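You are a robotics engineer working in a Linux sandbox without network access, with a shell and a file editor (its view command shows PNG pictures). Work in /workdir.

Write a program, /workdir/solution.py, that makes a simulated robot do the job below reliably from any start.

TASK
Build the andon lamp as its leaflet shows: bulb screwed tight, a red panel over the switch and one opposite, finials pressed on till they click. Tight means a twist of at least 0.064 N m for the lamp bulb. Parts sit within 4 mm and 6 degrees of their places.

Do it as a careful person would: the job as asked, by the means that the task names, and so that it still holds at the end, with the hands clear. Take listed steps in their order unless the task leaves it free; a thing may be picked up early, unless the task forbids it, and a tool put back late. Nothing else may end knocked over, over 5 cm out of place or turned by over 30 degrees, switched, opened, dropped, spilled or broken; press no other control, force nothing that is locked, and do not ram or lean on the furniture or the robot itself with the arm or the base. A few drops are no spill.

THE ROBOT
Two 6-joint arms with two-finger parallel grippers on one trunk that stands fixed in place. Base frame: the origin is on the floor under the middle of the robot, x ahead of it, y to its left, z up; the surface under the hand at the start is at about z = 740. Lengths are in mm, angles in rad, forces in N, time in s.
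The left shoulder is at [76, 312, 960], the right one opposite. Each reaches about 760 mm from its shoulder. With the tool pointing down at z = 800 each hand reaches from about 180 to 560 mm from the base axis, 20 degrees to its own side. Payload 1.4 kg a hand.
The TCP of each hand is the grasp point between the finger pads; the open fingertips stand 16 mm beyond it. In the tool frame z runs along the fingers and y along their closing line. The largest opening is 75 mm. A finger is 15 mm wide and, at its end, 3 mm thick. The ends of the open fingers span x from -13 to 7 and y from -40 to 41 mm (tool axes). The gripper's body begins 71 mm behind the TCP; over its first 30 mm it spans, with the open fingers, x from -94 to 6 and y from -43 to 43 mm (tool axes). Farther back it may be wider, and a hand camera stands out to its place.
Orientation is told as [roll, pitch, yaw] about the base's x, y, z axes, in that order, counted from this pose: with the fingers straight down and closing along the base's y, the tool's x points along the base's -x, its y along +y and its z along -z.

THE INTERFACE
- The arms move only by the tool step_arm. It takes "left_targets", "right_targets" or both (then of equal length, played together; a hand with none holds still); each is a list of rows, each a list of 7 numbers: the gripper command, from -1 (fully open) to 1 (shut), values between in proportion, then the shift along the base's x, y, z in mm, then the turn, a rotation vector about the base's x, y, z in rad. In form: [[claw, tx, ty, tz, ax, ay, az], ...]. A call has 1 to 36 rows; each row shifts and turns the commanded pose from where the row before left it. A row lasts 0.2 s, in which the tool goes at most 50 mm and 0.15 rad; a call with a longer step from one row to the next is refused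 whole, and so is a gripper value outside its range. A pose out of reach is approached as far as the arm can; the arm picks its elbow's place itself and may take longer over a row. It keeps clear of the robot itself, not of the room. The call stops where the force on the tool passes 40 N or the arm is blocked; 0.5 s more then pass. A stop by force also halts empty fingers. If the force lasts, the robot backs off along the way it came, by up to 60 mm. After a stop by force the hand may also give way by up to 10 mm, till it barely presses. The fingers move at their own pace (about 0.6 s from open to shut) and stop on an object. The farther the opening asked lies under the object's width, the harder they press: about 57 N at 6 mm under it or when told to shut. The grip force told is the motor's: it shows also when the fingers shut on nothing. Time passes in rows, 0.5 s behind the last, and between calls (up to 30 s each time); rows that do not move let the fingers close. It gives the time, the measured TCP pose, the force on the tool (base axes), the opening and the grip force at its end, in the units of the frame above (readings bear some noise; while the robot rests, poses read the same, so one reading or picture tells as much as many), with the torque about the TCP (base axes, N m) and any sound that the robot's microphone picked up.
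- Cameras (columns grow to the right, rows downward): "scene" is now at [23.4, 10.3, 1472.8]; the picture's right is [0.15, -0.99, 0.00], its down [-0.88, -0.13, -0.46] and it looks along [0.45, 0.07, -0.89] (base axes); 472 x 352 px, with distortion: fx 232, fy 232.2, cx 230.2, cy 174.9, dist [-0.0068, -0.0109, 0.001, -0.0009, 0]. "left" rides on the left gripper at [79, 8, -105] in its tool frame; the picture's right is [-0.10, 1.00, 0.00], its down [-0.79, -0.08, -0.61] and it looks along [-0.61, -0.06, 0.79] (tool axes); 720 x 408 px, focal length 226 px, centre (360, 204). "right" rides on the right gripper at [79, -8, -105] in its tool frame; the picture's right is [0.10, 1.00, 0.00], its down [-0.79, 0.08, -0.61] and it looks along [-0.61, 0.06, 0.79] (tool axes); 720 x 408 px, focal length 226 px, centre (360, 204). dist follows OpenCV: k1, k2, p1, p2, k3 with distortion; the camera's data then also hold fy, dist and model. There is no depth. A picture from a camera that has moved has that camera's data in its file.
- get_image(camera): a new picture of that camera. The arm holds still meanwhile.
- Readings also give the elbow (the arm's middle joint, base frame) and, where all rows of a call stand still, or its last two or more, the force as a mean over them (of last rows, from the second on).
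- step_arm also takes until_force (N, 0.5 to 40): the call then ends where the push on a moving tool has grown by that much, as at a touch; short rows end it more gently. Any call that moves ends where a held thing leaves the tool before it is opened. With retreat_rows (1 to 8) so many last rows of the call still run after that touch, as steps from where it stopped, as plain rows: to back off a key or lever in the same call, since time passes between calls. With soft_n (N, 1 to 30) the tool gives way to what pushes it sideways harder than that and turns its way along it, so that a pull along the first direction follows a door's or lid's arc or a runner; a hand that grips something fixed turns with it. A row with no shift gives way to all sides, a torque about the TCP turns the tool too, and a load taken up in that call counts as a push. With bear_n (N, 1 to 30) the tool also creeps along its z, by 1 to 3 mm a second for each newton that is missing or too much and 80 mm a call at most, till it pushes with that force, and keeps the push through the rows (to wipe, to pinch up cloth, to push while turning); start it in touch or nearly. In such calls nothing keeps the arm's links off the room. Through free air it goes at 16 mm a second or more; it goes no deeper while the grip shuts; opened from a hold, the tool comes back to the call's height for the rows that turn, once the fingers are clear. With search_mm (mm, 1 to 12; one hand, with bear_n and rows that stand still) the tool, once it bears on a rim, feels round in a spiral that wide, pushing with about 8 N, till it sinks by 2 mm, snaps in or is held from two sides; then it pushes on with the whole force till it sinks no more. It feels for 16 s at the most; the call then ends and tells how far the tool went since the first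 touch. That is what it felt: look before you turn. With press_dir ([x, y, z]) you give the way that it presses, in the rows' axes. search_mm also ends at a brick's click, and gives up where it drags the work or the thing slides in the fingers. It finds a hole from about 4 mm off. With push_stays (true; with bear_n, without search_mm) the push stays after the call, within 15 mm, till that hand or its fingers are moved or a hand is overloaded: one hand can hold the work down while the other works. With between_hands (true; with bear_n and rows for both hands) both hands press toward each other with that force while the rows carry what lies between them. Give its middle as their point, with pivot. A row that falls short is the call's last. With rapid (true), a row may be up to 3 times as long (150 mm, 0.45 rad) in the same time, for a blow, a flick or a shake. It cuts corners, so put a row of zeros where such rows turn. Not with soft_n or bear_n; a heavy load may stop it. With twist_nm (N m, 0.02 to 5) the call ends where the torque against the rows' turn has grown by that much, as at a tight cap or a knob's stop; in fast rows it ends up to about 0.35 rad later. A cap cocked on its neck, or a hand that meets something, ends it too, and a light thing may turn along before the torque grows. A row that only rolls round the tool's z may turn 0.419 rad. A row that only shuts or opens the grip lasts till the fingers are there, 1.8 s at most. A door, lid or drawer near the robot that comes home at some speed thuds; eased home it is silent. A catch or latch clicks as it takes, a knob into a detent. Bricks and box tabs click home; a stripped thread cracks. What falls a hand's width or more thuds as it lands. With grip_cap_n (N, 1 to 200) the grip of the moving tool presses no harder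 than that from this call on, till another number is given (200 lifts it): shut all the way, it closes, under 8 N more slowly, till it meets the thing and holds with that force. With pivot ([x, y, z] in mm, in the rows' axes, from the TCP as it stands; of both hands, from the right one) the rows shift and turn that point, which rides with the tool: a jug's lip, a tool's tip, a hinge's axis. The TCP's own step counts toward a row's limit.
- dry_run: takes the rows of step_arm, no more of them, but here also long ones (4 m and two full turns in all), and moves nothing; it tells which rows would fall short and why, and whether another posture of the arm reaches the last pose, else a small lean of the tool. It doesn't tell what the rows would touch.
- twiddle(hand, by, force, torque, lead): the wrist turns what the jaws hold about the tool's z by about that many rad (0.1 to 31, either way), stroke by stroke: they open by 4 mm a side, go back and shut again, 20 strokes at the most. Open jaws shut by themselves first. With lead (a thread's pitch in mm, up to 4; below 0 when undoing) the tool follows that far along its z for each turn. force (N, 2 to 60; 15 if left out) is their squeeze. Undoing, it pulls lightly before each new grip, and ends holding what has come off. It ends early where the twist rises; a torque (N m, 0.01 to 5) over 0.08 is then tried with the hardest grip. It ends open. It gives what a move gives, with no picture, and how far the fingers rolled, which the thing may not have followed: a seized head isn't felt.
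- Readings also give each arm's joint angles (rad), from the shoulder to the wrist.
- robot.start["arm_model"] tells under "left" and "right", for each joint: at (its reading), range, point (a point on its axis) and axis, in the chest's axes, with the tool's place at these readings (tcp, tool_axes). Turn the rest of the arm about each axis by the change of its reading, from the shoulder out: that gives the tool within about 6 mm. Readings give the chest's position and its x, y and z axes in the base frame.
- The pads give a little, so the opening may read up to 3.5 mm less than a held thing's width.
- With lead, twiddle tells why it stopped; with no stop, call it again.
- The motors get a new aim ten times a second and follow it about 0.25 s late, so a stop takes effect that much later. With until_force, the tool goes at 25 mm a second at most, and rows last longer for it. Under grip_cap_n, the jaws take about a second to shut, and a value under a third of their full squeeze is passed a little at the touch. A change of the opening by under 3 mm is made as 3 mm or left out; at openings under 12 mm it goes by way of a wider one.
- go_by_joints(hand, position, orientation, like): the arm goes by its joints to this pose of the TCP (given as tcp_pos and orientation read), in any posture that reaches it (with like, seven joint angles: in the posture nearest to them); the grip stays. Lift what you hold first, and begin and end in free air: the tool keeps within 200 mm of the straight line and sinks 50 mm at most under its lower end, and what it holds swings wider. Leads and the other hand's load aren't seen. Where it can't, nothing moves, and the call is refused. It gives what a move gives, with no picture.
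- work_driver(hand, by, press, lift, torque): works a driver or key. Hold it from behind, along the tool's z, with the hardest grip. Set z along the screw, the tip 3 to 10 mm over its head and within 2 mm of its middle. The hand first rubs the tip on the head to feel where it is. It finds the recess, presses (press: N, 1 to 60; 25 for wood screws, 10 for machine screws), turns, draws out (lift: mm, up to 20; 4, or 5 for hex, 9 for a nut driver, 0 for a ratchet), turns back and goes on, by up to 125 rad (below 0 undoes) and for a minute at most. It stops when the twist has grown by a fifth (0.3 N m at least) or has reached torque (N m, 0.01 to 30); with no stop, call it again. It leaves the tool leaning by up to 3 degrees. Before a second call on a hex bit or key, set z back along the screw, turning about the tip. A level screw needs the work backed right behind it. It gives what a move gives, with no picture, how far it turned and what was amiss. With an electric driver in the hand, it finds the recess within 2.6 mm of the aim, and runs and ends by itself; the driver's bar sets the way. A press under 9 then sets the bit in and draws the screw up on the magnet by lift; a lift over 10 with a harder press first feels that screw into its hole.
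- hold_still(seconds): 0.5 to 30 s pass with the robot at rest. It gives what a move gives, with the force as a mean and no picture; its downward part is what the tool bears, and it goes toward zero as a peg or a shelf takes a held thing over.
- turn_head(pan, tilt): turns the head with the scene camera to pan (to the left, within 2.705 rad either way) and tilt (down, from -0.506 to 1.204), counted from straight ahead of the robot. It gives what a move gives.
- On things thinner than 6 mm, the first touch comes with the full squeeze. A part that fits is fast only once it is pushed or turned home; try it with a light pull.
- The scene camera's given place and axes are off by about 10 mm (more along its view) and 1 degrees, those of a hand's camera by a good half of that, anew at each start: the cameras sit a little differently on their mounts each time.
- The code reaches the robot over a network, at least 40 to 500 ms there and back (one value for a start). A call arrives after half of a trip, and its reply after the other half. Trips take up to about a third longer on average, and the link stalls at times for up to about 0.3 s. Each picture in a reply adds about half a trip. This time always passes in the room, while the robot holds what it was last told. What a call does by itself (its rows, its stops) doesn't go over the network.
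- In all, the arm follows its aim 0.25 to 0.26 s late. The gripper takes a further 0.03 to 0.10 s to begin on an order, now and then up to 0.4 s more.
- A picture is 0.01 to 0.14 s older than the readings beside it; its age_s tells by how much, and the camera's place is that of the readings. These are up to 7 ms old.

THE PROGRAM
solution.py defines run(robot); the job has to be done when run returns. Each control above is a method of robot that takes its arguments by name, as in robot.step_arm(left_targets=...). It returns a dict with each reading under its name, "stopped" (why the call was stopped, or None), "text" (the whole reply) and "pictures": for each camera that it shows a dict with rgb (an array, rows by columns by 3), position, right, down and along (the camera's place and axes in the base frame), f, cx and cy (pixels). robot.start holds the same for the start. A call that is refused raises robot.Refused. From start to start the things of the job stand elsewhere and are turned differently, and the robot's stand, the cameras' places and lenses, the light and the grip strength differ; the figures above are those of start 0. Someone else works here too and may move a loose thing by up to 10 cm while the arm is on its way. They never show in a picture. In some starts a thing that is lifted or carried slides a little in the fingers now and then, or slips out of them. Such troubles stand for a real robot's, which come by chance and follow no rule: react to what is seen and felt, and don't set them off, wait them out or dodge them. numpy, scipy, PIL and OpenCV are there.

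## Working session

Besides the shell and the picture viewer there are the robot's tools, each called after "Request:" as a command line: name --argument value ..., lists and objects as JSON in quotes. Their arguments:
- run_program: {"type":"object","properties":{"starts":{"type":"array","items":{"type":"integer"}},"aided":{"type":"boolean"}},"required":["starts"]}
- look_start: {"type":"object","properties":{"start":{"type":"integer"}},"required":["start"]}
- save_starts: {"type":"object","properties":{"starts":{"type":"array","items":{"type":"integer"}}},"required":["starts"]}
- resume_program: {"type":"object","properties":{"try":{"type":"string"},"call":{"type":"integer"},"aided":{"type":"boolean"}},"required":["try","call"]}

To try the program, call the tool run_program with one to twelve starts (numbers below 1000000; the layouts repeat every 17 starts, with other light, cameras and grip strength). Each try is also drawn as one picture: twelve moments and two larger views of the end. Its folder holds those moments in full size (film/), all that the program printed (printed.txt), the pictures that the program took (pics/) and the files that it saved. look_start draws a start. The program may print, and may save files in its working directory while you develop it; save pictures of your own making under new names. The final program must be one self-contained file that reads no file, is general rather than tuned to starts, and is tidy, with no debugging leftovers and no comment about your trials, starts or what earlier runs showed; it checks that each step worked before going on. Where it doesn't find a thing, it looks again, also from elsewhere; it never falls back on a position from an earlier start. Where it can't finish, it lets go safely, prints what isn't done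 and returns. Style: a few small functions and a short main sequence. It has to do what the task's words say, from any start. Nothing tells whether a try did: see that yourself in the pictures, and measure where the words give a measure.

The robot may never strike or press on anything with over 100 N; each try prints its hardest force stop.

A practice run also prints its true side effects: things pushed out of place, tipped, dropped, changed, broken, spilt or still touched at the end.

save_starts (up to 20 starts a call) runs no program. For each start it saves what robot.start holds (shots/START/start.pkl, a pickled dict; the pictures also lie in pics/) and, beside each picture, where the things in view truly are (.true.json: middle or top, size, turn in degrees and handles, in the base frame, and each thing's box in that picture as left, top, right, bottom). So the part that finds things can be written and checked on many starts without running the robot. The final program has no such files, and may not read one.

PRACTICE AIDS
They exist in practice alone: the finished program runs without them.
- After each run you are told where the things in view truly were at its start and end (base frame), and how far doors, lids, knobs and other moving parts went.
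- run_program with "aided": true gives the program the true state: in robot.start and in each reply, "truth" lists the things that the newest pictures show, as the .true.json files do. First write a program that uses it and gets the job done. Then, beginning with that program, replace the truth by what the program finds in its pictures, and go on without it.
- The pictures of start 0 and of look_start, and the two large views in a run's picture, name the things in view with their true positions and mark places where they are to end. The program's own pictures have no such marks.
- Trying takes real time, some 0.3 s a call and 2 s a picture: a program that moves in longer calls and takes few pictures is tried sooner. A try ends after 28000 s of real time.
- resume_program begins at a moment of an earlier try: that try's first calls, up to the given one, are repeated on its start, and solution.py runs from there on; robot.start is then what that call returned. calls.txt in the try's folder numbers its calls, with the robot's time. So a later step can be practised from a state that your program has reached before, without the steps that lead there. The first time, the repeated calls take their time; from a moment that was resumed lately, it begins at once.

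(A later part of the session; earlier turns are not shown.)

```bash
cd /workdir && cat src/d_kinematics.py src/e_arm.py src/f_room.py
```

```text
# ---------------------------------------------------------------- kinematics

LOWEST = np.array([-2.583, -1.536, 0.035, -1.536, 0.035, -2.059])
HIGHEST = np.array([3.019, 2.059, 3.054, 1.536, 3.107, 2.059])
UPPER_ARM, FOREARM, FOREARM_BEND, WRIST = 264.0, 252.24, 0.2402, 74.0
TOOL_DOWN = np.diag([-1.0, 1, -1, 1])
FLANGE = TOOL_DOWN @ pose([44, 0, 166.3])


def spin(axis, angle):
    """Turns about a coordinate axis, for any array of angles."""
    i, j = (axis + 1) % 3, (axis + 2) % 3
    T = np.tile(np.eye(4), np.shape(angle) + (1, 1))
    T[..., i, i] = T[..., j, j] = np.cos(angle)
    T[..., j, i], T[..., i, j] = np.sin(angle), -np.sin(angle)
    return T


def links(side, q):
    """Poses of forearm, wrist and tool in the robot's frame, for joint angles q[..., 6]."""
    q = np.moveaxis(q, -1, 0)
    shoulder = pose([60, 300 * side, 960]) @ spin(2, -side * q[0]) @ pose(20 * X) @ spin(1, q[1])
    forearm = shoulder @ pose(UPPER_ARM * Z) @ spin(1, q[2] - np.pi / 2)
    wrist = forearm @ pose([245, 0, 60]) @ spin(1, q[3] - np.pi / 2) @ pose(-WRIST * Z)
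    return forearm, wrist, wrist @ spin(0, side * (q[4] - np.pi / 2)) @ spin(2, side * q[5]) @ FLANGE


def joint_angles(side, T):
    """Joint angles for tool poses T[..., 4, 4]; out of reach, the arm comes out stretched."""
    wrist = T @ inv(FLANGE)
    x, y, z = np.moveaxis(wrist[..., :3, 3] - [60, 300 * side, 960], -1, 0)
    heading = np.arctan2(y, x)
    R = spin(2, -heading) @ wrist
    pitch, roll = np.arctan2(R[..., 0, 2], R[..., 2, 2]), np.arctan2(R[..., 1, 0], R[..., 1, 1])
    lean = -np.arcsin(np.clip(R[..., 1, 2], -1, 1))
    out, up = np.hypot(x, y) - 20 + WRIST * np.sin(pitch), z + WRIST * np.cos(pitch)
    span = np.hypot(out, up)
    bend = np.arccos(np.clip((span ** 2 - UPPER_ARM ** 2 - FOREARM ** 2) / (2 * UPPER_ARM * FOREARM), -1, 1))
    shoulder = np.arctan2(out, up) - np.arctan2(FOREARM * np.sin(bend), UPPER_ARM + FOREARM * np.cos(bend))
    elbow = bend + FOREARM_BEND
    return np.stack([-side * heading, shoulder, elbow, pitch - shoulder - elbow + np.pi,
                     side * lean + np.pi / 2, side * roll], -1)


def reach_left(q):
    """How far joint angles lie inside their limits, and from the stretched elbow, in rad."""
    return np.minimum(np.minimum(q - LOWEST, HIGHEST - q).min(-1), 0.5 * (q[..., 2] - FOREARM_BEND - 0.2))


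# ---------------------------------------------------------------- one arm

OPEN = 75.0
SHAKE = np.outer([20, -17, 14, -11, 8, -5, 2, 0], [0.6, 1.7, -1.2, 1.2, 1, 0.9]) / 1000
# Errors of an arm: its stand, joint zeros, sag per joint, tool offset, and play in the joints.
STAND, ZERO, SAG, TIP, PLAY = (slice(6 * i, 6 * i + 6) for i in range(5))
ERROR_SPREAD = np.r_[15, 15, 10, np.array([10, 10, 12, 5, 4, 3, 50, 45, 50, 1, 4, 4, 7, 4, 1]) / 1000,
                     0.6, 0.6, 0.6, np.array([3, 3, 3, 2.6, 1.1, 1, 1.5, 2, 1.6]) / 1000]
STIFFNESS = np.array([80, 80, 80, 10, 10, 10]) * 1000.0
USUAL_SAG, BACKLASH = np.array([[0, 8, 4, 10, 0, 0], [0, 0, 0, 1.8, 2.6, 0.8]]) / 1000


class Setback(Exception):
    """A step did not work out, and may be tried again."""


def gravity_loads(side, q):
    """Roughly how hard gravity turns each joint, on a scale of one."""
    def height(angles):
        return apply_each(links(side, angles)[2], np.array([-40.0, 0, -110]))[..., 2]

    sinking = (height(q)[..., None] - height(q[..., None, :] + 1e-4 * np.eye(6))) / 1e-4
    return sinking / [400, 400, 250, 130, 60, 20]


def apply_each(T, points):
    return (T[..., :3, :3] @ points[..., None])[..., 0] + T[..., :3, 3]


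def foot_of(part, T):
    return apply(T, part.shape.points[:, 2].min() * Z)


def claw_for(width):
    return float(np.clip(1 - 2 * width / OPEN, -1, 1))


def paces(rows):
    """Shares of the way after each row of a move that starts and ends gently."""
    count = int(rows) + 3 if rows > 0.5 else 1
    pace = np.minimum(np.arange(1, count + 1), np.arange(count, 0, -1)).clip(0, 3)
    return np.cumsum(pace) / pace.sum()


class Arm:
    """Moves one arm, and keeps an estimate of how its true pose differs from its readings."""

    def __init__(self, robot, name):
        self.robot, self.name, self.side = robot, name, 1 if name == "left" else -1
        self.stand = np.eye(4)
        self.errors, self.cover = np.zeros(30), np.diag(ERROR_SPREAD ** 2)
        right, along = (unit(np.array([a, b * self.side, c])) * s for a, b, c, s in
                        ((-0.098, 0.995, 0, self.side), (-0.609, -0.06, 0.791, 1)))
        self.mount = frame(right, np.cross(along, right), along, [79, 8 * self.side, -104.5])
        self.fingers = [Shape(finger_solids(s, s == self.side)) for s in (1, -1)]
        self.palm = Shape(palm_solids(self.side))
        self.held, self.claw, self.heard = None, -1.0, ""
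        self.refused, self.balked = [], []
        self.read(robot.start)
        self.aim = self.seen_at = self.q

    def read(self, reply):
        tool = pose(reply[self.name + "_tcp_pos"],
                    Rotation.from_euler("xyz", reply[self.name + "_orientation"]).as_rotvec())
        self.q = joint_angles(self.side, tool @ TOOL_DOWN)
        self.width, self.reply = reply[self.name + "_grip_width"], reply
        self.heard += reply.get("heard", "")
        self.force = np.array(reply[self.name + "_ft_force"])
        self.torque = np.array(reply[self.name + "_torque"])  #dbg

    def slack(self, q, errors):
        load = gravity_loads(self.side, q)
        return errors[ZERO] + errors[PLAY] + (USUAL_SAG + errors[SAG]) * load + BACKLASH * np.tanh(8 * load)

    def footing(self, errors):
        """The robot's frame in the world, as this arm has it."""
        return pose(*errors[STAND].reshape(2, 3)) @ self.stand

    def frames(self, q, errors=None):
        """True poses of forearm, wrist and tool in the world, at readings q."""
        e = self.errors if errors is None else errors
        forearm, wrist, tool = links(self.side, q + self.slack(q, e))
        return self.footing(e) @ np.stack([forearm, wrist, tool @ pose(*e[TIP].reshape(2, 3))], -3)

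    @property
    def tool(self):
        return self.frames(self.q)[2]

    def angles(self, T):
        """Readings that put the tool at the poses T, and how far inside the reach they are."""
        true = joint_angles(self.side, inv(self.footing(self.errors)) @ T @ inv(pose(*self.errors[TIP].reshape(2, 3))))
        q = true - self.slack(true - self.slack(true, self.errors), self.errors)
        missed = norm(self.frames(q)[..., 2, :3, 3] - T[..., :3, 3], axis=-1)
        return q, reach_left(q) - missed / 300

    def rough_reach(self, T):
        q = joint_angles(self.side, inv(self.stand) @ T)
        return np.where(q[..., 2] > FOREARM_BEND + 1e-3, reach_left(q), -1)

    def doubt(self):
        """Covariance of the tool's pose, and the gain that turns a correction of it into errors."""
        kept = np.ones(30)
        kept[PLAY] = np.exp(-abs(self.q - self.seen_at).max() / 0.4 - 0.02)
        self.errors, self.seen_at = self.errors * kept, self.q
        self.cover = self.cover * np.outer(kept, kept) + np.diag((1 - kept ** 2) * ERROR_SPREAD ** 2)
        H = slopes(lambda step: self.frames(self.q, self.errors + step)[2], 30)
        spread = H @ self.cover @ H.T
        return spread, self.cover @ H.T @ inv(spread)

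    def learn(self, correction, narrowing, gain):
        self.errors = self.errors + gain @ correction
        self.cover = self.cover - gain @ narrowing @ gain.T

    def hand(self, width=None):
        """The gripper's bodies in the tool's frame."""
        half = (self.width if width is None else width) / 2
        return [(self.fingers[0], pose(half * Y)), (self.fingers[1], pose(-half * Y)),
                (self.palm, np.eye(4)), (MOTOR, np.eye(4))]

    def lost_hold(self):
        return self.held is not None and self.width < max(self.grip - 9, min(self.grip / 2, 9))

    def picture(self):
        return View(self.robot.get_image(camera=self.name)["pictures"][self.name])

    def steps(self, path):
        tools = links(self.side, np.array(path))[2]
        return np.array([gap(a, b) for a, b in zip(tools, tools[1:])])

    def play(self, path, **options):
        """Sends joint angles as rows."""
        stops = [self.aim, *np.clip(path, LOWEST, HIGHEST)]
        steps = self.steps(stops)
        counts = np.maximum(norm(steps[:, :3], axis=1) / 48, norm(steps[:, 3:], axis=1) / 0.14).astype(int) + 1
        path = [q for a, b, n in zip(stops, stops[1:], counts) for q in np.linspace(a, b, n + 1)[1:]]
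        for first in range(0, len(path), 36):
            part = np.array(path[first:first + 36])
            rows = [[self.claw, *map(float, step)] for step in self.steps(np.r_[[self.aim], part])]
            self.read(self.robot.step_arm(**{self.name + "_targets": rows}, **options))
            self.aim = part[-1]
            short = "out of reach" in self.reply["text"]
            if "robot's body" in self.reply["text"] or "leant on" in self.reply["text"]:
                self.refused.append(path[-1])
            if self.reply["stopped"] or short or self.lost_hold() or abs(self.q - self.aim)[:3].max() > 0.3:
                self.aim = self.q
                raise Setback(f"the {self.name} arm was stopped: {self.reply['stopped'] or 'it fell short'}")

    def eased(self, start, end, speed):
        """Joint angles for each row of a smooth move at about this many mm a second."""
        steps = self.steps(np.linspace(start, end, 11))
        rows = 10 * max(norm(steps[:, :3], axis=1).max() / min(0.2 * speed, 45),
                        norm(steps[:, 3:], axis=1).max() / min(0.001 * speed, 0.135))
        return list(start + np.outer(paces(rows), end - start))

    def move(self, stops, shake=True):
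        """Moves through joint angles in free air; a fading shake at the end frees the joints of their friction."""
        path = [q for a, b in zip([self.aim] + list(stops), stops) for q in self.eased(a, b, 200)]
        self.play(path + list(path[-1] + SHAKE) * shake)
        if shake:
            self.aim = self.q

    def leaned(self, T):
        """Like angles; but to spare wrist and elbow, the tool leans about its point or the foot of what it holds."""
        q, reach = self.angles(T)
        point = pose(foot_of(self.held, self.held.pose)) if self.held else np.eye(4)
        for _ in range(3):
            _, wrist, tool = np.moveaxis(self.frames(q), -3, 0)
            slack = (UPPER_ARM + FOREARM) * (1 - np.cos((q[..., 2] - FOREARM_BEND) / 2))
            stretch = (5 - slack + norm((tool - T)[..., :3, 3], axis=-1)) / 240
            lean = np.maximum(0.6 * (q[..., 3] - HIGHEST[3] + 0.025), stretch).clip(0, 0.06)
            if lean.any():
                T = T @ point
                T[..., :3, :3] = Rotation.from_rotvec(-lean[..., None] * wrist[..., :3, 1]).as_matrix() @ T[..., :3, :3]
                T = T @ inv(point)
                q, reach = self.angles(T)
        return q, reach

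    def reachable(self, T, margin=-0.04):
        q, reach = self.leaned(T)
        if np.min(reach) < margin:
            raise Setback(f"out of the {self.name} arm's reach")
        return q

    def glide(self, T, shake=False, speed=80):
        """Moves the tool's aim straight to a pose."""
        start = self.frames(self.aim)[2]
        step = gap(start, T)
        shares = paces(5 * norm(step * [1, 1, 1, 150, 150, 150]) / speed)
        path = list(self.reachable(np.array([nudged(start, share * step) for share in shares])))
        self.play(path + list(path[-1] + SHAKE) if shake else path)

    def settle(self, T, tolerance=1.0, tries=2):
        """Brings the tool straight to a pose in free air, as exactly as it can."""
        for _ in range(tries):
            self.glide(T, shake=True)
            self.aim, miss = self.q, gap(self.tool, T)
            if norm(miss[:3] * [1, 1, 0.5]) < tolerance:
                break

    def softness(self, q, point):
        """How far each joint gives at readings q[n], for each newton with which a point of the tool pushes."""
        moved = apply_each(self.frames(q[:, None] + 1e-4 * np.eye(7, 6, -1))[:, :, 2], point)
        return (moved[:, 1:] - moved[:, :1]) / 1e-4 / STIFFNESS[:, None]

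    def strength(self, q):
        """How hard the fingertips can press down at readings q[n], before the aim leads too far for the robot."""
        pushes = np.arange(1, 41)
        aims = q - np.multiply.outer(pushes, self.softness(q, 13 * Z)[..., 2])
        tool, led = links(self.side, q)[2], links(self.side, aims)[2]
        shift, turn = norm((led - tool)[..., :3, 3], axis=-1), (led * tool)[..., :3, :3].sum((-1, -2))
        near = (shift < 140) & (turn > 1 + 2 * np.cos(0.465)) & (reach_left(aims) > -0.01)
        return np.cumprod(near, axis=0).sum(0)

    def feel(self, T, point, steps, **options):
        """Works the tool through small steps about the pose T, with the joints trembling against their friction.

        Each step tells its number of rows, and the shift, the turn about the point and the push at the point
        that are reached by then.  The aim leads the soft joints by as much as they give under that push.
        """
        ends = np.cumsum([step[0] for step in steps])
        rows = np.arange(1, ends[-1] + 1)
        values = np.array([np.interp(rows, ends, column) for column in np.array([np.r_[s[1:]] for s in steps]).T]).T
        q = self.reachable(np.array([pose(point + v[:3], v[3:6]) @ pose(-point) @ T for v in values]), -0.12)
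        give = np.einsum("njk,nk->nj", self.softness(q, apply(inv(T), point)), values[:, 6:])
        tremble = np.outer((-1) ** rows * np.minimum(1, (ends[-1] - rows) / 4), 0.7 * SHAKE[0])
        self.play(q + give + tremble, **options)

    def set_fingers(self, width, **options):
        self.claw = claw_for(width)
        self.play([self.aim], **options)


# ---------------------------------------------------------------- keeping clear

ROOMY = 32.0
LEVER = np.array([400, 400, 300, 200, 200, 100])
TRUNK = Shape(box("black", (-200, 147), 832, (600, 852)) + box("black", (-60, 75), 110, (852, 1600))
              + [block for y, half in itertools.product((300, -300), ((45, 28), (28, 45)))
                 for block in placed(box("black", 2 * half[0], 2 * half[1], (852, 975)), pose([60, y, 0]))])
KERB = Shape([box("light", x, y, (TABLE_TOP, -3))[0] for x, y in (
    ((-209.4, -206), 898), ((124.8, 128.2), 898), ((-209, 128), (445.5, 449)), ((-209, 128), (-449, -445.5)))])
OPEN_HAND = Shape(placed(finger_solids(1, False), pose(37.5 * Y)) + placed(finger_solids(-1, False), pose(-37.5 * Y)))
LIMBS = [Shape(box("white", (0, 245), 80, (-35, 100))),
         Shape(box("black", (-35, 40), 70, (-32, 40)) + box("black", (-35, 40), 90, (40, 108))
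               + box("black", (40, 95), 62, (-31, 45)))]


@functools.cache
def skin(shape, spacing):
    """Points spread over the faces of a body."""
    points = []
    for _, corners in shape.solids:
        for triangle in corners[ConvexHull(corners).simplices]:
            n = int(norm(triangle - np.roll(triangle, 1, 0), axis=1).max() / spacing * 2) + 1
            points.append([(i, j, n - i - j) for i in range(n + 1) for j in range(n + 1 - i)] @ triangle / n)
    points = np.concatenate(points)
    outermost = points[np.argsort(-norm(points - points.mean(0), axis=1))]
    return outermost[np.unique(outermost // spacing, axis=0, return_index=True)[1]]


@functools.cache
def patches(shape, spacing):
    """The skin of a body in bunches of 16 neighbouring points."""
    bunches, ready = [skin(shape, spacing)], []
    while bunches:
        p = bunches.pop()
        if len(p) <= 16:
            ready.append(np.resize(p, (16, 3)))
        else:
            bunches += np.array_split(p[np.argsort(p[:, np.ptp(p, axis=0).argmax()])], 2)
    return np.array(ready)


class Obstacles:
    """Bodies in the world, each of their solids taken as a block."""

    def __init__(self, bodies, roomy=16.0):
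        self.roomy = roomy
        self.into = np.array([pose(-c.mean(0)) @ inv(T) for shape, T in bodies for c in shape.corners])
        self.half = np.concatenate([np.ptp(shape.corners, axis=1) / 2 for shape, _ in bodies])

    @staticmethod
    def distance(local, half):
        out = abs(local) - half
        return norm(np.maximum(out, 0), axis=-1) + np.minimum(out.max(-1), 0)

    def gaps(self, points):
        """Distance from each point to the nearest block."""
        return functools.reduce(np.minimum, (self.distance(apply(T, points), half)
                                             for T, half in zip(self.into, self.half)))

    def clearance(self, shape, poses, spacing, berth=0.0):
        """Free room round a body at each of its poses, less the berth it needs, as far as it matters."""
        points = patches(shape, spacing)
        centres = points.mean(1)
        radii, middle = norm(points - centres[:, None], axis=2).max(1), centres.mean(0)
        local = self.into @ poses[:, None]
        bound = norm(points - middle, axis=2).max() + berth + self.roomy
        which, block = np.nonzero(self.distance(apply_each(local, middle), self.half) < bound)
        local, half = local[which, block, :3].transpose(0, 2, 1), self.half[block, None]
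        rough = self.distance(centres @ local[:, :3] + local[:, 3:], half)
        pair, patch = np.nonzero(rough < radii + berth + self.roomy)
        near = self.distance(points[patch] @ local[pair, :3] + local[pair, 3:], half[pair]).min(1)
        room = np.full(len(poses), self.roomy)
        np.minimum.at(room, which[pair], near - berth)
        return room


def arm_clearance(arm, q, obstacles, width, load=None):
    """Free room round the arm at joint angles q[n]; load is (shape, pose in the tool's frame)."""
    forearm, wrist, tool = np.moveaxis(arm.frames(q), 1, 0)
    parts = [(finger, tool @ slid(s * width / 2, Y), 4, 0) for finger, s in zip(arm.fingers, (1, -1))]
    parts += [(arm.palm, tool, 8, 2), (HEEL, tool, 10, 0), (MOTOR, tool, 10, 3), (BRACKET, tool, 8, 3)]
    parts += [(load[0], tool @ load[1], 6, 0)] if load else []
    limbs = [(shape, T, 16, 6) for shape, T in zip(LIMBS, (forearm, wrist))]
    trunk, (*told_limbs, told) = Obstacles([(TRUNK, np.eye(4))]), links(arm.side, q)
    own = [(OPEN_HAND, told, 12, 28), (MOTOR, told, 16, 42), (BRACKET, told, 16, 14)]
    own += [(shape, T, 16, berth) for shape, T, berth in zip(LIMBS, told_limbs, (5, 12))]
    own += [(load[0], told @ load[1], 12, 10)] if load else []
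    refused = [norm((q - bad) * LEVER, axis=1) / 4 - 10 for bad in arm.refused]
    return np.min([obstacles.clearance(*part) for part in parts + limbs]
                  + [2 * trunk.clearance(*part) for part in own] + refused, axis=0)


def way_up(arm, q, clearance):
    """Joint angles that lead from q up and out into the open, step by step."""
    way = [q]
    for stride in (15, 20, 25, 30, 40, 50, 60, 70):
        steps = way[-1] + stride * unit(RANDOM.normal([0, -0.7, -0.3, 0, 0, 0], 1, (50, 6))) / LEVER
        room = clearance(np.r_[steps, (steps + way[-1]) / 2]).reshape(2, -1)
        downward, height = arm.frames(steps)[:, 2, 2, 2:].T
        worth = room.min(0) + room[0] + height.clip(None, 430) - 80 * downward
        way.append(steps[(worth + 1000 * reach_left(steps).clip(None, 0.04)).argmax()])
    return way[1:]


def shortest_way(nodes, free):
    """The shortest chain of free steps from the first node to the second, or None."""
    cost, known = norm((nodes[:, None] - nodes) * LEVER, axis=2) + 60, set()
    for _ in range(150):
        _, following = dijkstra(cost, indices=1, return_predecessors=True)
        way = [0]
        while way[-1] not in (1, -9999):
            way.append(following[way[-1]])
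        if way[-1] != 1:
            break
        for a, b in sorted(zip(way, way[1:]), key=lambda pair: cost[pair]):
            if (a, b) not in known and not free(nodes[a], nodes[b]):
                cost[[a, b]] *= 1.03
                cost[a, b] = cost[b, a] = np.inf
                break
            known.add((a, b))
        else:
            return list(nodes[way[1:]])
    return None


def route(arm, goal, clearance):
    """Joint angles to pass on a free way to the goal: the farther from its ends, the more room it keeps."""
    ends = nodes = np.array([arm.aim, goal])
    allowed = np.minimum(0.8 * clearance(ends), clearance(ends)) - 1
    for growth, most, extra in ((0.25, 30, None), (0.25, 30, 0), (0.15, 24, 20), (0.08, 16, 30), (0.04, 10, 60)):
        def blocked(q):
            need = allowed + growth * norm((q[:, None] - ends) * LEVER, axis=2)
            return clearance(q) < need.min(1).clip(None, most)

        def free(a, b):
            return not blocked(np.linspace(a, b, int(norm((b - a) * LEVER) / 16) + 3)).any()

        if extra is not None:
            ups = np.array([way_up(arm, end, clearance) for end in ends])
            between = ups[0, -1] + RANDOM.uniform(0, 1, (extra, 1)) * (ups[1, -1] - ups[0, -1])
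            nodes = np.r_[ups.reshape(-1, 6), between + RANDOM.normal(0, 0.2, (extra, 6))]
            nodes = np.r_[ends, nodes[(reach_left(nodes) > 0.02) & ~blocked(nodes)]]
        way = shortest_way(nodes, free)
        if way:
            print("  tight route", most) if most < 24 else None  #dbg
            return way
    raise Setback("no free way for the arm")
```

```bash
cd /workdir && cat src/g_bench.py src/h_find.py src/k_seats.py src/l_survey.py
```

```text
# ---------------------------------------------------------------- the bench and what is on it

PARKED = np.array([-0.72, -0.05, 1.55, 1.4, 1.57, -0.3])
LIFT = 30.0
SEEN_TWICE = np.array([1.0, 1.0, 0.8, 0.02, 0.02, 0.02])
IN_RACK = np.array([0.8, 1.5, 0.3, 0.004, 0.02, 0.01])
NUDGED = np.array([2.0, 2.0, 0.015])
STANDING = np.array([0.5, 0.5, 0.3, 0.004, 0.004, 0.02])


class Thing:
    """Something on the bench, with the covariance of its pose.  While it is held, its pose is in the tool's frame.

    A part that lies loose has a rest, which is its way of lying; lift is the height at which it comes free.
    """

    def __init__(self, kind, T, spread=SEEN_TWICE, landmark=False):
        self.kind, self.shape, self.pose = kind, SHAPES[kind], T
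        self.cover, self.landmark, self.seated = np.diag(np.square(spread)), landmark, False
        self.rest, self.lift, self.doubted, self.unseen, self.balks = None, LIFT, False, 0, 0


def kit():
    """The things whose places on the board are given."""
    things = [Thing("table", np.eye(4)), Thing("bin", np.eye(4))]
    things += [Thing(kind, np.eye(4), landmark=True) for kind in ("board", "stands", "base")]
    things += [Thing("post", pose([*stand, 88]), STANDING, True) for stand in STANDS]
    return things + [Thing(kind, pose([*rack, 62], np.pi / 2 * Z), IN_RACK)
                     for kind, rack in zip(2 * ["red panel", "cream panel"], RACKS)]


class Bench:
    """The robot's picture of the bench, kept up to date with its cameras."""

    def __init__(self, robot):
        self.robot, self.things = robot, kit()
        self.arms = [Arm(robot, "left"), Arm(robot, "right")]
        self.head_error, self.astray = np.eye(4), []
        self.base = next(thing for thing in self.things if thing.kind == "base")
        self.base.seated, self.lamp_cover = True, np.diag(NUDGED ** 2) / 25
        self.seats = lamp_seats(self.base)

    def other(self, arm):
        return self.arms[arm is self.arms[0]]

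    def held(self):
        return self.arms[0].held or self.arms[1].held

    def next_seat(self, kind):
        return next(seat for seat in self.seats if seat.kind == kind and not seat.part)

    def lose(self, part, place):
        """Forgets a part that is not where it was, and notes where to look for it."""
        self.things = [thing for thing in self.things if thing is not part]
        self.astray.append((part.kind, place))
        for seat in self.seats:
            seat.part = None if seat.part is part else seat.part

    def loose(self):
        return [t for t in self.things if t.rest is not None and t not in (arm.held for arm in self.arms)]

    def bodies(self, without=()):
        """Shapes and poses of the things that no hand holds."""
        left_out = [*without, *(arm.held for arm in self.arms)]
        return [(thing.shape, thing.pose) for thing in self.things if thing not in left_out]

    def arm_bodies(self, arm):
        forearm, wrist, tool = arm.frames(arm.q)
        hand = arm.hand() + [(BRACKET, np.eye(4))]
        return [(shape, tool @ T) for shape, T in hand] + list(zip(LIMBS, (forearm, wrist)))

    def obstacles(self, without=(), more=()):
        """What stands on the table and the board, and the board's edge."""
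        floor = [t for t in self.things if t.kind in ("table", "board")]
        return Obstacles(self.bodies([*without, *floor]) + [(KERB, np.eye(4)), *more])

    def travel(self, arm, goal, shake=True):
        """Takes an arm to joint angles on a free way, once the other arm is parked."""
        other = self.other(arm)
        if abs(other.q - PARKED).max() > 0.1 and goal is not PARKED:
            self.travel(other, PARKED, shake=False)
        obstacles = Obstacles(self.bodies() + self.arm_bodies(other), ROOMY)
        width, load = max(arm.width, OPEN * (1 - arm.claw) / 2), arm.held and (arm.held.shape, arm.held.pose)
        arm.move(route(arm, goal, lambda q: arm_clearance(arm, q, obstacles, width, load)), shake)

    def match(self, arm, view, spread, free, marks):
        """Fits the tool's pose, the lamp's slide and the poses of the free things to a hand camera's picture."""
        tool, eye = arm.tool, inv(arm.mount)

        def model(x):
            world = eye @ inv(nudged(tool, x[:6]))
            lamp = world @ self.lamp_slide(x[6:9])
            poses = [nudged(t.pose, step) for t, step in zip(free, x[9:].reshape(-1, 6))] + [t.pose for t in marks]
            return [[(t.shape, (lamp if t.seated else world) @ T) for t, T in zip([*free, *marks], poses)]]

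        rest = self.bodies([*free, *marks]) + self.arm_bodies(self.other(arm))
        hand = arm.hand() + ([(arm.held.shape, arm.held.pose)] if arm.held else [])
        others = [(shape, eye @ inv(tool) @ T) for shape, T in rest] + [(shape, eye @ T) for shape, T in hand]
        prior = block_diag(spread, self.lamp_cover, *(t.cover + 1e-8 * np.eye(6) for t in free))
        faith = [1] * len(free) + [1 if t.landmark else 0.01 for t in marks]
        lost, fits = np.trace(spread[3:, 3:]) > 0.02 ** 2, []
        for attempt in range(10 if lost else 1):
            fit = Fit([view], model, [others], prior, faith=faith)
            fit.y[:6] = RANDOM.normal(0, 1, 6) * (attempt > 0)
            fit.share, fit.length = fit.align().support()
            fit.quality = fit.share @ (fit.length * faith) / (fit.length @ faith + 50)
            fit.good, fit.lost = bool(fit.quality > (0.55 if lost else 0.28)), lost
            fits.append(fit)
            if fit.quality > 0.65:
                break
        return max(fits, key=lambda fit: fit.quality)

    def look(self, arm, free=(), view=None):
        """Takes a picture, and corrects the poses of the arm, the lamp and the free things by it."""
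        fresh, view = not view, view or arm.picture()
        spread, gain = arm.doubt()
        marks = [t for t in self.things if t.kind not in ("table", "bin") and t not in [*free, self.held()]]
        view.pose = arm.tool @ arm.mount
        view.others = view.sees([body for a in self.arms for body in self.arm_bodies(a)])
        fit = self.match(arm, view, spread, free, marks)
        lamp = fit.length * [t.seated for t in [*free, *marks]]
        lamp_share = fit.share @ lamp / lamp.sum() if lamp.sum() > 400 else 1
        view.placed, view.lamp_amiss = fit.good, lamp_share < 0.15
        view.quality, view.lamp = fit.quality, (round(fit.share @ lamp / (lamp.sum() + 1), 2), round(lamp.sum()))  #dbg
        if fresh and lamp_share < 0.27 and not fit.lost and self.find_lamp(view):
            return self.look(arm, free, view)
        for k, thing in enumerate(free):
            thing.pose = nudged(thing.pose, fit.x[6 * k + 9:6 * k + 15])
            thing.share, thing.length = fit.share[k], fit.length[k]
        if view.placed:
            arm.learn(fit.x[:6], spread - fit.covariance[:6, :6], gain)
            self.move_lamp(self.lamp_slide(fit.x[6:9]))
            self.lamp_cover = fit.covariance[6:9, 6:9] + np.diag(NUDGED ** 2) / 400
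        view.pose = arm.tool @ arm.mount
        return view

    def find_lamp(self, view):
        """Searches a picture for a lamp that was pushed aside; tells whether it was found."""
        seated = [thing for thing in self.things if thing.seated]
        others = view.sees(self.bodies(seated)) + view.others

        def model(x):
            return [view.sees([(t.shape, self.lamp_slide(x) @ t.pose) for t in seated])]

        for attempt in range(24):
            fit = Fit([view], model, [others], [55, 55, 0.2])
            fit.y = RANDOM.normal(0, min(attempt / 8, 1), 3)
            share, length = fit.search((8, 5, 3, 2, 1.2), 300, 0.4).refine().support()
            if share @ length > 0.5 * length.sum() + 60:
                print("  LAMP FOUND", fit.x * [1, 1, 1000], attempt, round(share @ length / length.sum(), 2))  #dbg
                self.move_lamp(self.lamp_slide(fit.x))
                self.lamp_cover = np.diag(NUDGED ** 2)
                return True
        print("  lamp not found", view.lamp)  #dbg
        return False

    def lamp_slide(self, step):
        """The motion of the lamp when it slides and turns on the board."""
        return self.base.pose @ pose([*step[:2], 0], step[2] * Z) @ inv(self.base.pose)

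    def move_lamp(self, motion):
        for thing in self.things:
            if thing.seated:
                thing.pose = motion @ thing.pose

    def head_view(self):
        view = View(self.robot.get_image(camera="scene")["pictures"]["scene"])
        view.pose = self.head_error @ self.arms[0].stand @ view.told
        view.others = view.sees([body for arm in self.arms for body in self.arm_bodies(arm)])
        return view

    def find_board(self, view):
        """Sets the world frame from a picture of the head camera."""
        bodies = [(t.shape, t.pose) for t in self.things if t.kind != "table"]
        for _ in range(12):
            guess = pose([RANDOM.normal(465, 25), RANDOM.uniform(-100, 200), 751])
            view.pose = inv(guess) @ view.told

            def model(x):
                return [[(shape, inv(view.pose) @ pose(x[:3], x[3:]) @ T) for shape, T in bodies]]

            fit = Fit([view], model, [[(SHAPES["table"], inv(view.pose))]], [45, 70, 12, 0.015, 0.015, 0.04])
            share, _ = fit.search((8, 5, 3, 2, 1.2), 1200).refine().support()
            if share[3] > 0.5 and share.mean() > 0.4:
                world = guess @ pose(fit.x[:3], fit.x[3:])
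                scale = (view.told[2, 3] - 751) / (view.told[2, 3] - world[2, 3])
                upright = pose(view.told[:3, 3] + scale * (world - view.told)[:3, 3], twist(world)[5] * Z)
                self.head_error = inv(world) @ upright
                for arm in self.arms:
                    arm.stand = inv(upright)
                view.pose = inv(world) @ view.told
                return True
        return False

    def find_leaflet(self, view):
        others = [(shape, inv(view.pose) @ T) for shape, T in self.bodies()]
        best = 0, pose([150, 40, TABLE_TOP])
        for y in (-60, 10, 80, 150):
            def at(x):
                return pose([200 + x[0], y + x[1], TABLE_TOP], x[2] * Z)

            fit = Fit([view], lambda x: [[(SHAPES["leaflet"], inv(view.pose) @ at(x))]], [others], [30, 40, 0.08])
            share = fit.search((6, 3, 1.5)).refine().support()[0][0]
            if share > max(best[0], 0.4):
                best = share, at(fit.x)
        self.things.append(Thing("leaflet", best[1]))


def calibrate_mount(arm, views, widths):
    """Finds where the camera sits on the hand from the gripper's outline in its own pictures."""
    def model(x):
        return [[(shape, inv(nudged(arm.mount, x)) @ T) for shape, T in arm.hand(w)[:3]] for w in widths]

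    others = [[(MOTOR, inv(arm.mount))]] * len(views)
    fits = [Fit(views, model, others, [5, 5, 5, 0.008, 0.008, 0.008]).search((8, 5, 3, 2)).refine((4, 3, 2, 1.5))
            for _ in range(3)]
    best = max(fits, key=lambda fit: fit.support()[0].mean())
    arm.mount = nudged(arm.mount, best.x)


# ---------------------------------------------------------------- looking round

def ground(points):
    """Height of the board or the table under points."""
    x, y = points[..., 0], points[..., 1]
    return np.where((x > FELT[0][0] - 3) & (x < FELT[0][1] + 3) & (abs(y) < FELT[1][1] + 3), 0.0, TABLE_TOP)


def floor_grid(bench, step, centre, radius):
    """Points just over the places round a centre where a part may lie."""
    points = np.mgrid[-270:235:step, -540:600:step, 0:1].reshape(3, -1).T.astype(float)
    points = points[norm(points[:, :2] - centre[:2], axis=1) < radius]
    points[:, 2] = ground(points) + 10
    for leaflet in (t for t in bench.things if t.kind == "leaflet"):
        x, y, _ = apply(inv(leaflet.pose), points).T
        points = points[(x < 0) | (abs(y) > 215)]
    return points


def insight(view, camera, points, bodies):
    """How well a camera would show the points, from 0 where they are hidden to 1 where they are near."""
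    seen = apply(inv(camera), points)
    uv = view.project(seen)
    shown = view.holds(uv, 10) & (seen[:, 2] > 30)
    shown[shown] = view.cast(bodies, uv[shown])[0] > seen[shown, 2] - 2
    return shown * (1 - np.exp(-(320 / np.maximum(seen[:, 2], 150)) ** 4))


def viewpoints(bench, arm, points, wish, distance):
    """Reachable, roomy joint angles from which the hand camera looks at the points that are wished for."""
    n = 3000
    turns = spin(2, RANDOM.uniform(-np.pi, np.pi, n)) @ spin(1, RANDOM.normal(0, 0.4, n))
    tools = turns @ spin(0, RANDOM.normal(0, 0.3, n)) @ TOOL_DOWN
    spot = arm.mount[:3, 3] + np.outer(RANDOM.uniform(*distance, n), [-0.25, 0, 0.97])
    tools[:, :3, 3] = points[RANDOM.choice(len(points), n, p=wish / wish.sum())] - apply_each(tools, spot)
    q, reach = arm.angles(tools)
    q = q[(reach > 0.08) & (tools[:, 2, 3] > distance[0] - 115)][:150]
    return q[arm_clearance(arm, q, Obstacles(bench.bodies(), ROOMY), arm.width) >= ROOMY]


def best_viewpoint(bench, arms, points, wish, distance, liking):
    """The arm and joint angles with which a hand camera shows most of the points that are wished for."""
    best, wanted = (0, None, None), wish > 0.05 * wish.max()
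    for arm in arms:
        hand = [(shape, inv(arm.mount) @ T) for shape, T in arm.hand()]
        change = abs(bench.other(arm).q - PARKED).max() > 0.1
        for q in viewpoints(bench, arm, points, wish, distance)[:40]:
            camera = arm.frames(q)[2] @ arm.mount
            bodies = [(shape, inv(camera) @ T) for shape, T in bench.bodies(bench.loose())] + hand
            worth = wish[wanted] @ insight(arm.lens, camera, points[wanted], bodies) * liking(camera[:3, 3])
            worth /= 1 + 0.1 * abs(q - arm.q).max() + 0.4 * change
            if worth > best[0]:
                best = worth, arm, q
    return best[1:]


# ---------------------------------------------------------------- the lamp as the leaflet shows it

POST_FOOT, POST_TOP = BASE_TOP - 19.6, BASE_TOP + 125.2
ROCKING = np.array([[0, 68, 0], [-68, 0, 0], 0 * Z, X, Y, 0 * Z]) * 0.008
WOBBLY = ROCKING @ ROCKING.T + np.diag(STANDING ** 2) / 2


class Seat:
    """Where a part belongs on the base.

    The part begins to go in at the height entry above that place, and is let go at one of the drops.
    A part with no lead-in goes in corner first: slopes tell how it leans for that, along x and y.
    """

    def __init__(self, base, kind, place, entry, across=False, drops=(0,), posts=(), slopes=(0, 0)):
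        self.base, self.kind, self.entry, self.drops, self.posts = base, kind, entry, drops, posts
        self.local, self.slopes = pose(place, across * np.pi / 2 * Z), np.array([*slopes, 0])
        self.part, self.fast, self.presses, self.spurned = None, kind not in ("bulb", "finial"), 0, []

    @property
    def pose(self):
        """The seat follows the base, and the posts that it rests on."""
        T = self.base.pose @ self.local
        if not self.posts or not all(seat.part for seat in self.posts):
            return T
        tops = np.array([apply(seat.part.pose, 70 * Z) for seat in self.posts])
        ought = np.array([apply(seat.pose, 70 * Z) for seat in self.posts])
        span, usual = tops[-1] - tops[0], ought[-1] - ought[0]
        return nudged(T, np.r_[(tops - ought).mean(0)[:2], 0, 0, 0, np.cross(usual, span)[2] / 110 ** 2])

    def reclaim(self, things):
        """Accepts a part that was taken to be amiss, if it has since been measured in this seat."""
        for part in things:
            if part.kind == self.kind and part.rest is None and not (self.part or part.seated or part in self.spurned):
                off = gap(nearest_alike(part.kind, self.pose, part.pose), part.pose)
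                if norm(off[:3]) < 2.5 and norm(off[3:]) < 0.06:
                    self.accept(part)

    def accept(self, part):
        self.part, part.pose = part, nearest_alike(part.kind, self.pose, part.pose)
        part.seated, part.landmark = True, part.kind == "post"
        part.cover = WOBBLY if part.landmark else part.cover

    def spurn(self):
        """Gives up the part in the seat, so that it is taken out and another one is tried."""
        self.spurned.append(self.part)
        self.part.seated, self.part, self.presses = False, None, 0

    def aside(self):
        """A panel waits a little inward of its seat, clear of the pins."""
        return -14 * unit((self.pose - self.base.pose)[:3, 3] * [1, 1, 0]) * ("panel" in self.kind)

    def best_move(self, bench, part, options):
        return cheapest(best_move(bench, part, options, alike(self.kind, raised(self.pose, drop)),
                                  self.entry + HOVER - drop, 3 * rank) for rank, drop in enumerate(self.drops))


def lamp_seats(base):
    """All seats in the order of the leaflet."""
    seat = functools.partial(Seat, base)
    posts = {(a, b): seat("post", (55 * a, 55 * b, POST_FOOT + 88), 19.6, slopes=(0.07, 0.07)) for a, b in CORNERS}
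    seats = [seat("battery", (0, 0, POCKET_FLOOR + 8.1), 16.5, True, (7, 10), slopes=(0.045, 0.03)),
             seat("holder", (0, 0, RECESS_FLOOR + 15.5), 5.6, slopes=(0.028, 0.028)),
             seat("bulb", (0, 0, RECESS_FLOOR + 31 + 18), 13.3, slopes=(0.1, 0.1)), *posts.values()]

    def sides(kind, height, entry, across, drop):
        way = np.array([across, not across])
        return [seat(kind, (*(55 * s * way), height), entry, across, (0, drop),
                     [posts[(s, t) if across else (t, s)] for t in (1, -1)]) for s in (1, -1)]

    for kind in ("red panel", "cream panel"):
        seats += sides(kind, BASE_TOP + 62.5, 124.5, kind == "red panel", 20)
    seats += sides("plain rail", POST_TOP + 5.5, 31.5, False, 18) + sides("lipped rail", POST_TOP + 11, 20.5, True, 13)
    return seats + [seat("finial", (55 * a, 55 * b, POST_TOP + 23 + 9.1), 8.5, posts=[post])
                    for (a, b), post in posts.items()]


# ---------------------------------------------------------------- searching the bench

KIT = {"battery": 1, "holder": 1, "bulb": 1, "plain rail": 2, "lipped rail": 2, "finial": 4,
       "post": 4, "red panel": 2, "cream panel": 2}


def missing(bench, kind):
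    return KIT[kind] - sum(thing.kind == kind for thing in bench.things)


def glance(bench, points, wish, distance, arms=None, liking=lambda eye: 1):
    """A picture from where a hand shows most of the points wished for, in a list that is empty if there is none."""
    arm, q = best_viewpoint(bench, arms or bench.arms, points, wish, distance, liking)
    if not arm:
        return []
    bench.travel(arm, q, shake=False)
    view = bench.look(arm)
    return [study(bench, view)] if view.placed else []


def close_view(bench, part, earlier):
    """A glance at a part from near by, and from another side than the earlier ones."""
    def liking(eye):
        sides = [norm(np.cross(unit(eye - middle), unit(view.pose[:3, 3] - middle))) for view in earlier]
        return min(sides + [0.75]) / norm(eye - middle)

    middle, points = part.pose[:3, 3], apply(part.pose, skin(part.shape, 6))
    points = points[RANDOM.choice(len(points), 40)]
    return glance(bench, points, np.ones(40), (150, 300), liking=liking)


def examine(bench, part):
    """Measures a part by close pictures from new sides till two fits agree; tells whether it is there."""
    views, part.doubted = [], False
    for least in (POSSIBLE, 0.2, 0.24, 0.24):
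        views += close_view(bench, part, views) or close_view(bench, part, views)
        if views:
            bench.things.remove(part)
            if part.rest is None:
                found = fitted(part.kind, part.pose, LYING_ASLANT / 2, views[-3:], bench.bodies())
            else:
                found = detect(bench, part.kind, views, floor_grid(bench, 4, part.pose[:3, 3], 35), part)
            print("  examined", part.kind, part.pose[:3, 3].round(), [(round(v.quality, 2), round(norm((v.pose - part.pose)[:3, 3]))) for v in views], found and (found.pose[:3, 3].round(), found.rest, getattr(found, "flat", 0), round(np.degrees(np.arccos(found.pose[2, 2].clip(-1, 1)))), round(found.share, 2), round(found.merit, 2), true(part.kind, found.pose[:3, 3])))  #dbg
            keep(bench, part, views, found)  #dbg
            bench.things.append(part)
            if not found or found.merit < least:
                return False
            change = gap(nearest_alike(part.kind, part.pose, found.pose), found.pose)
            part.pose, part.rest = found.pose, found.rest
            if len(views) > 1 and found.merit > LIKELY and norm(change[:3]) < 3 and norm(change[3:]) < 0.25:
                break
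    return True


def note_parts(bench, kind, views, places):
    """Adds the missing parts of a kind that the pictures show; gives the places that are still open."""
    doubts = 0
    while missing(bench, kind) and views and doubts < 2:
        part = detect(bench, kind, views, places)
        if not part or part.merit < POSSIBLE:
            break
        print("  found", kind, part.pose[:3, 3].round(), part.rest, round(part.merit, 2), true(kind, part.pose[:3, 3]))  #dbg
        bench.things.append(part)
        if not examine(bench, part):
            bench.things.remove(part)
            doubts, places = doubts + 1, places[norm(places - part.pose[:3, 3], axis=1) > 30]
    return places


def look_round(bench, kinds, centre, radius, batches, views=()):
    """Takes batches of pictures round a point from ever new places, till no part of these kinds is missing."""
    points, views = floor_grid(bench, 20, centre, radius), list(views)
    points = points[bench.obstacles().gaps(points) > 5]
    wish, places = np.ones(len(points)), dict.fromkeys(kinds, floor_grid(bench, 4, centre, radius))
    for shots in batches if len(points) else ():
        if any(missing(bench, kind) for kind in kinds):
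            for view in (view for _ in range(shots) for view in glance(bench, points, wish, (185, 380))):
                wish *= 1 - 0.97 * insight(view, view.pose, points, view.sees(bench.bodies()) + view.others)
                views.append(view)
            places = {kind: note_parts(bench, kind, views[-9:], places[kind]) for kind in kinds}
    return views


def catch_up(bench):
    """Examines the parts that are in doubt, and looks for those that went astray round where they were."""
    if bench.held():
        return
    for part in [thing for thing in bench.things if thing.doubted]:
        if not any(examine(bench, part) for _ in range(1 + (part.rest is None))):
            bench.lose(part, part.pose[:3, 3])
    while bench.astray:
        kind, place = bench.astray.pop()
        look_round(bench, [kind], place, 150, (2, 2, 2))


def calibrate(bench):
    """Parks the arms, and finds where their cameras sit."""
    start = bench.robot.start
    for arm in bench.arms:
        arm.claw, arm.lens = 0.6, View(start["pictures"][arm.name])
        arm.move([PARKED])
        calibrate_mount(arm, [arm.lens, arm.picture()], [start[arm.name + "_grip_width"], arm.width])
    return True


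def find_board(bench):
    """Finds the board and the leaflet with the head camera."""
    for pan, tilt in ((None, None), (0.1, 1.0), (-0.2, 0.9), (0.4, 0.9)):
        if pan is not None:
            bench.robot.turn_head(pan=pan, tilt=tilt)
        view = bench.head_view()
        if bench.find_board(view):
            bench.find_leaflet(view)
            bench.overview = study(bench, view)
            return True
    raise Setback("the board with the lamp base is not in sight")


def get_bearings(bench, arm):
    """Shows the board to a hand's camera from high up, for a first measure of the arm's errors."""
    corners = np.c_[70 * np.array(CORNERS), np.full(4, BASE_TOP + 1)]
    if not glance(bench, corners, np.ones(4), (330, 420), [arm]):
        raise Setback(f"the {arm.name} hand's camera does not find the board")
    return True


def redness(bench, panel, views):
    """How red the pictures show the faces of a panel."""
    points = apply(panel.pose, np.array(list(itertools.product(range(-35, 36, 7), (-2.1, 2.1), range(-48, 49, 8)))))
    red, total = 0, 1e-6
    for view in views:
        shown = insight(view, view.pose, points, view.sees(bench.bodies()) + view.others)
        red, total = red + shown @ probe(view, points[None])[0][0, :, 0], total + shown.sum()
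    return red / total


def survey(bench):
    """Looks for all loose parts, and tells the red panels from the cream ones."""
    views = look_round(bench, KIT, 0 * X, 700, (6, 3, 3), [bench.overview])
    panels = sorted((t for t in bench.things if "panel" in t.kind), key=lambda panel: -redness(bench, panel, views))
    print("  panels", [(p.kind[0], round(redness(bench, p, views), 2)) for p in panels])  #dbg
    for panel, kind in zip(panels, 2 * ["red panel"] + 2 * ["cream panel"]):
        panel.kind, panel.shape = kind, SHAPES[kind]
    return True
```

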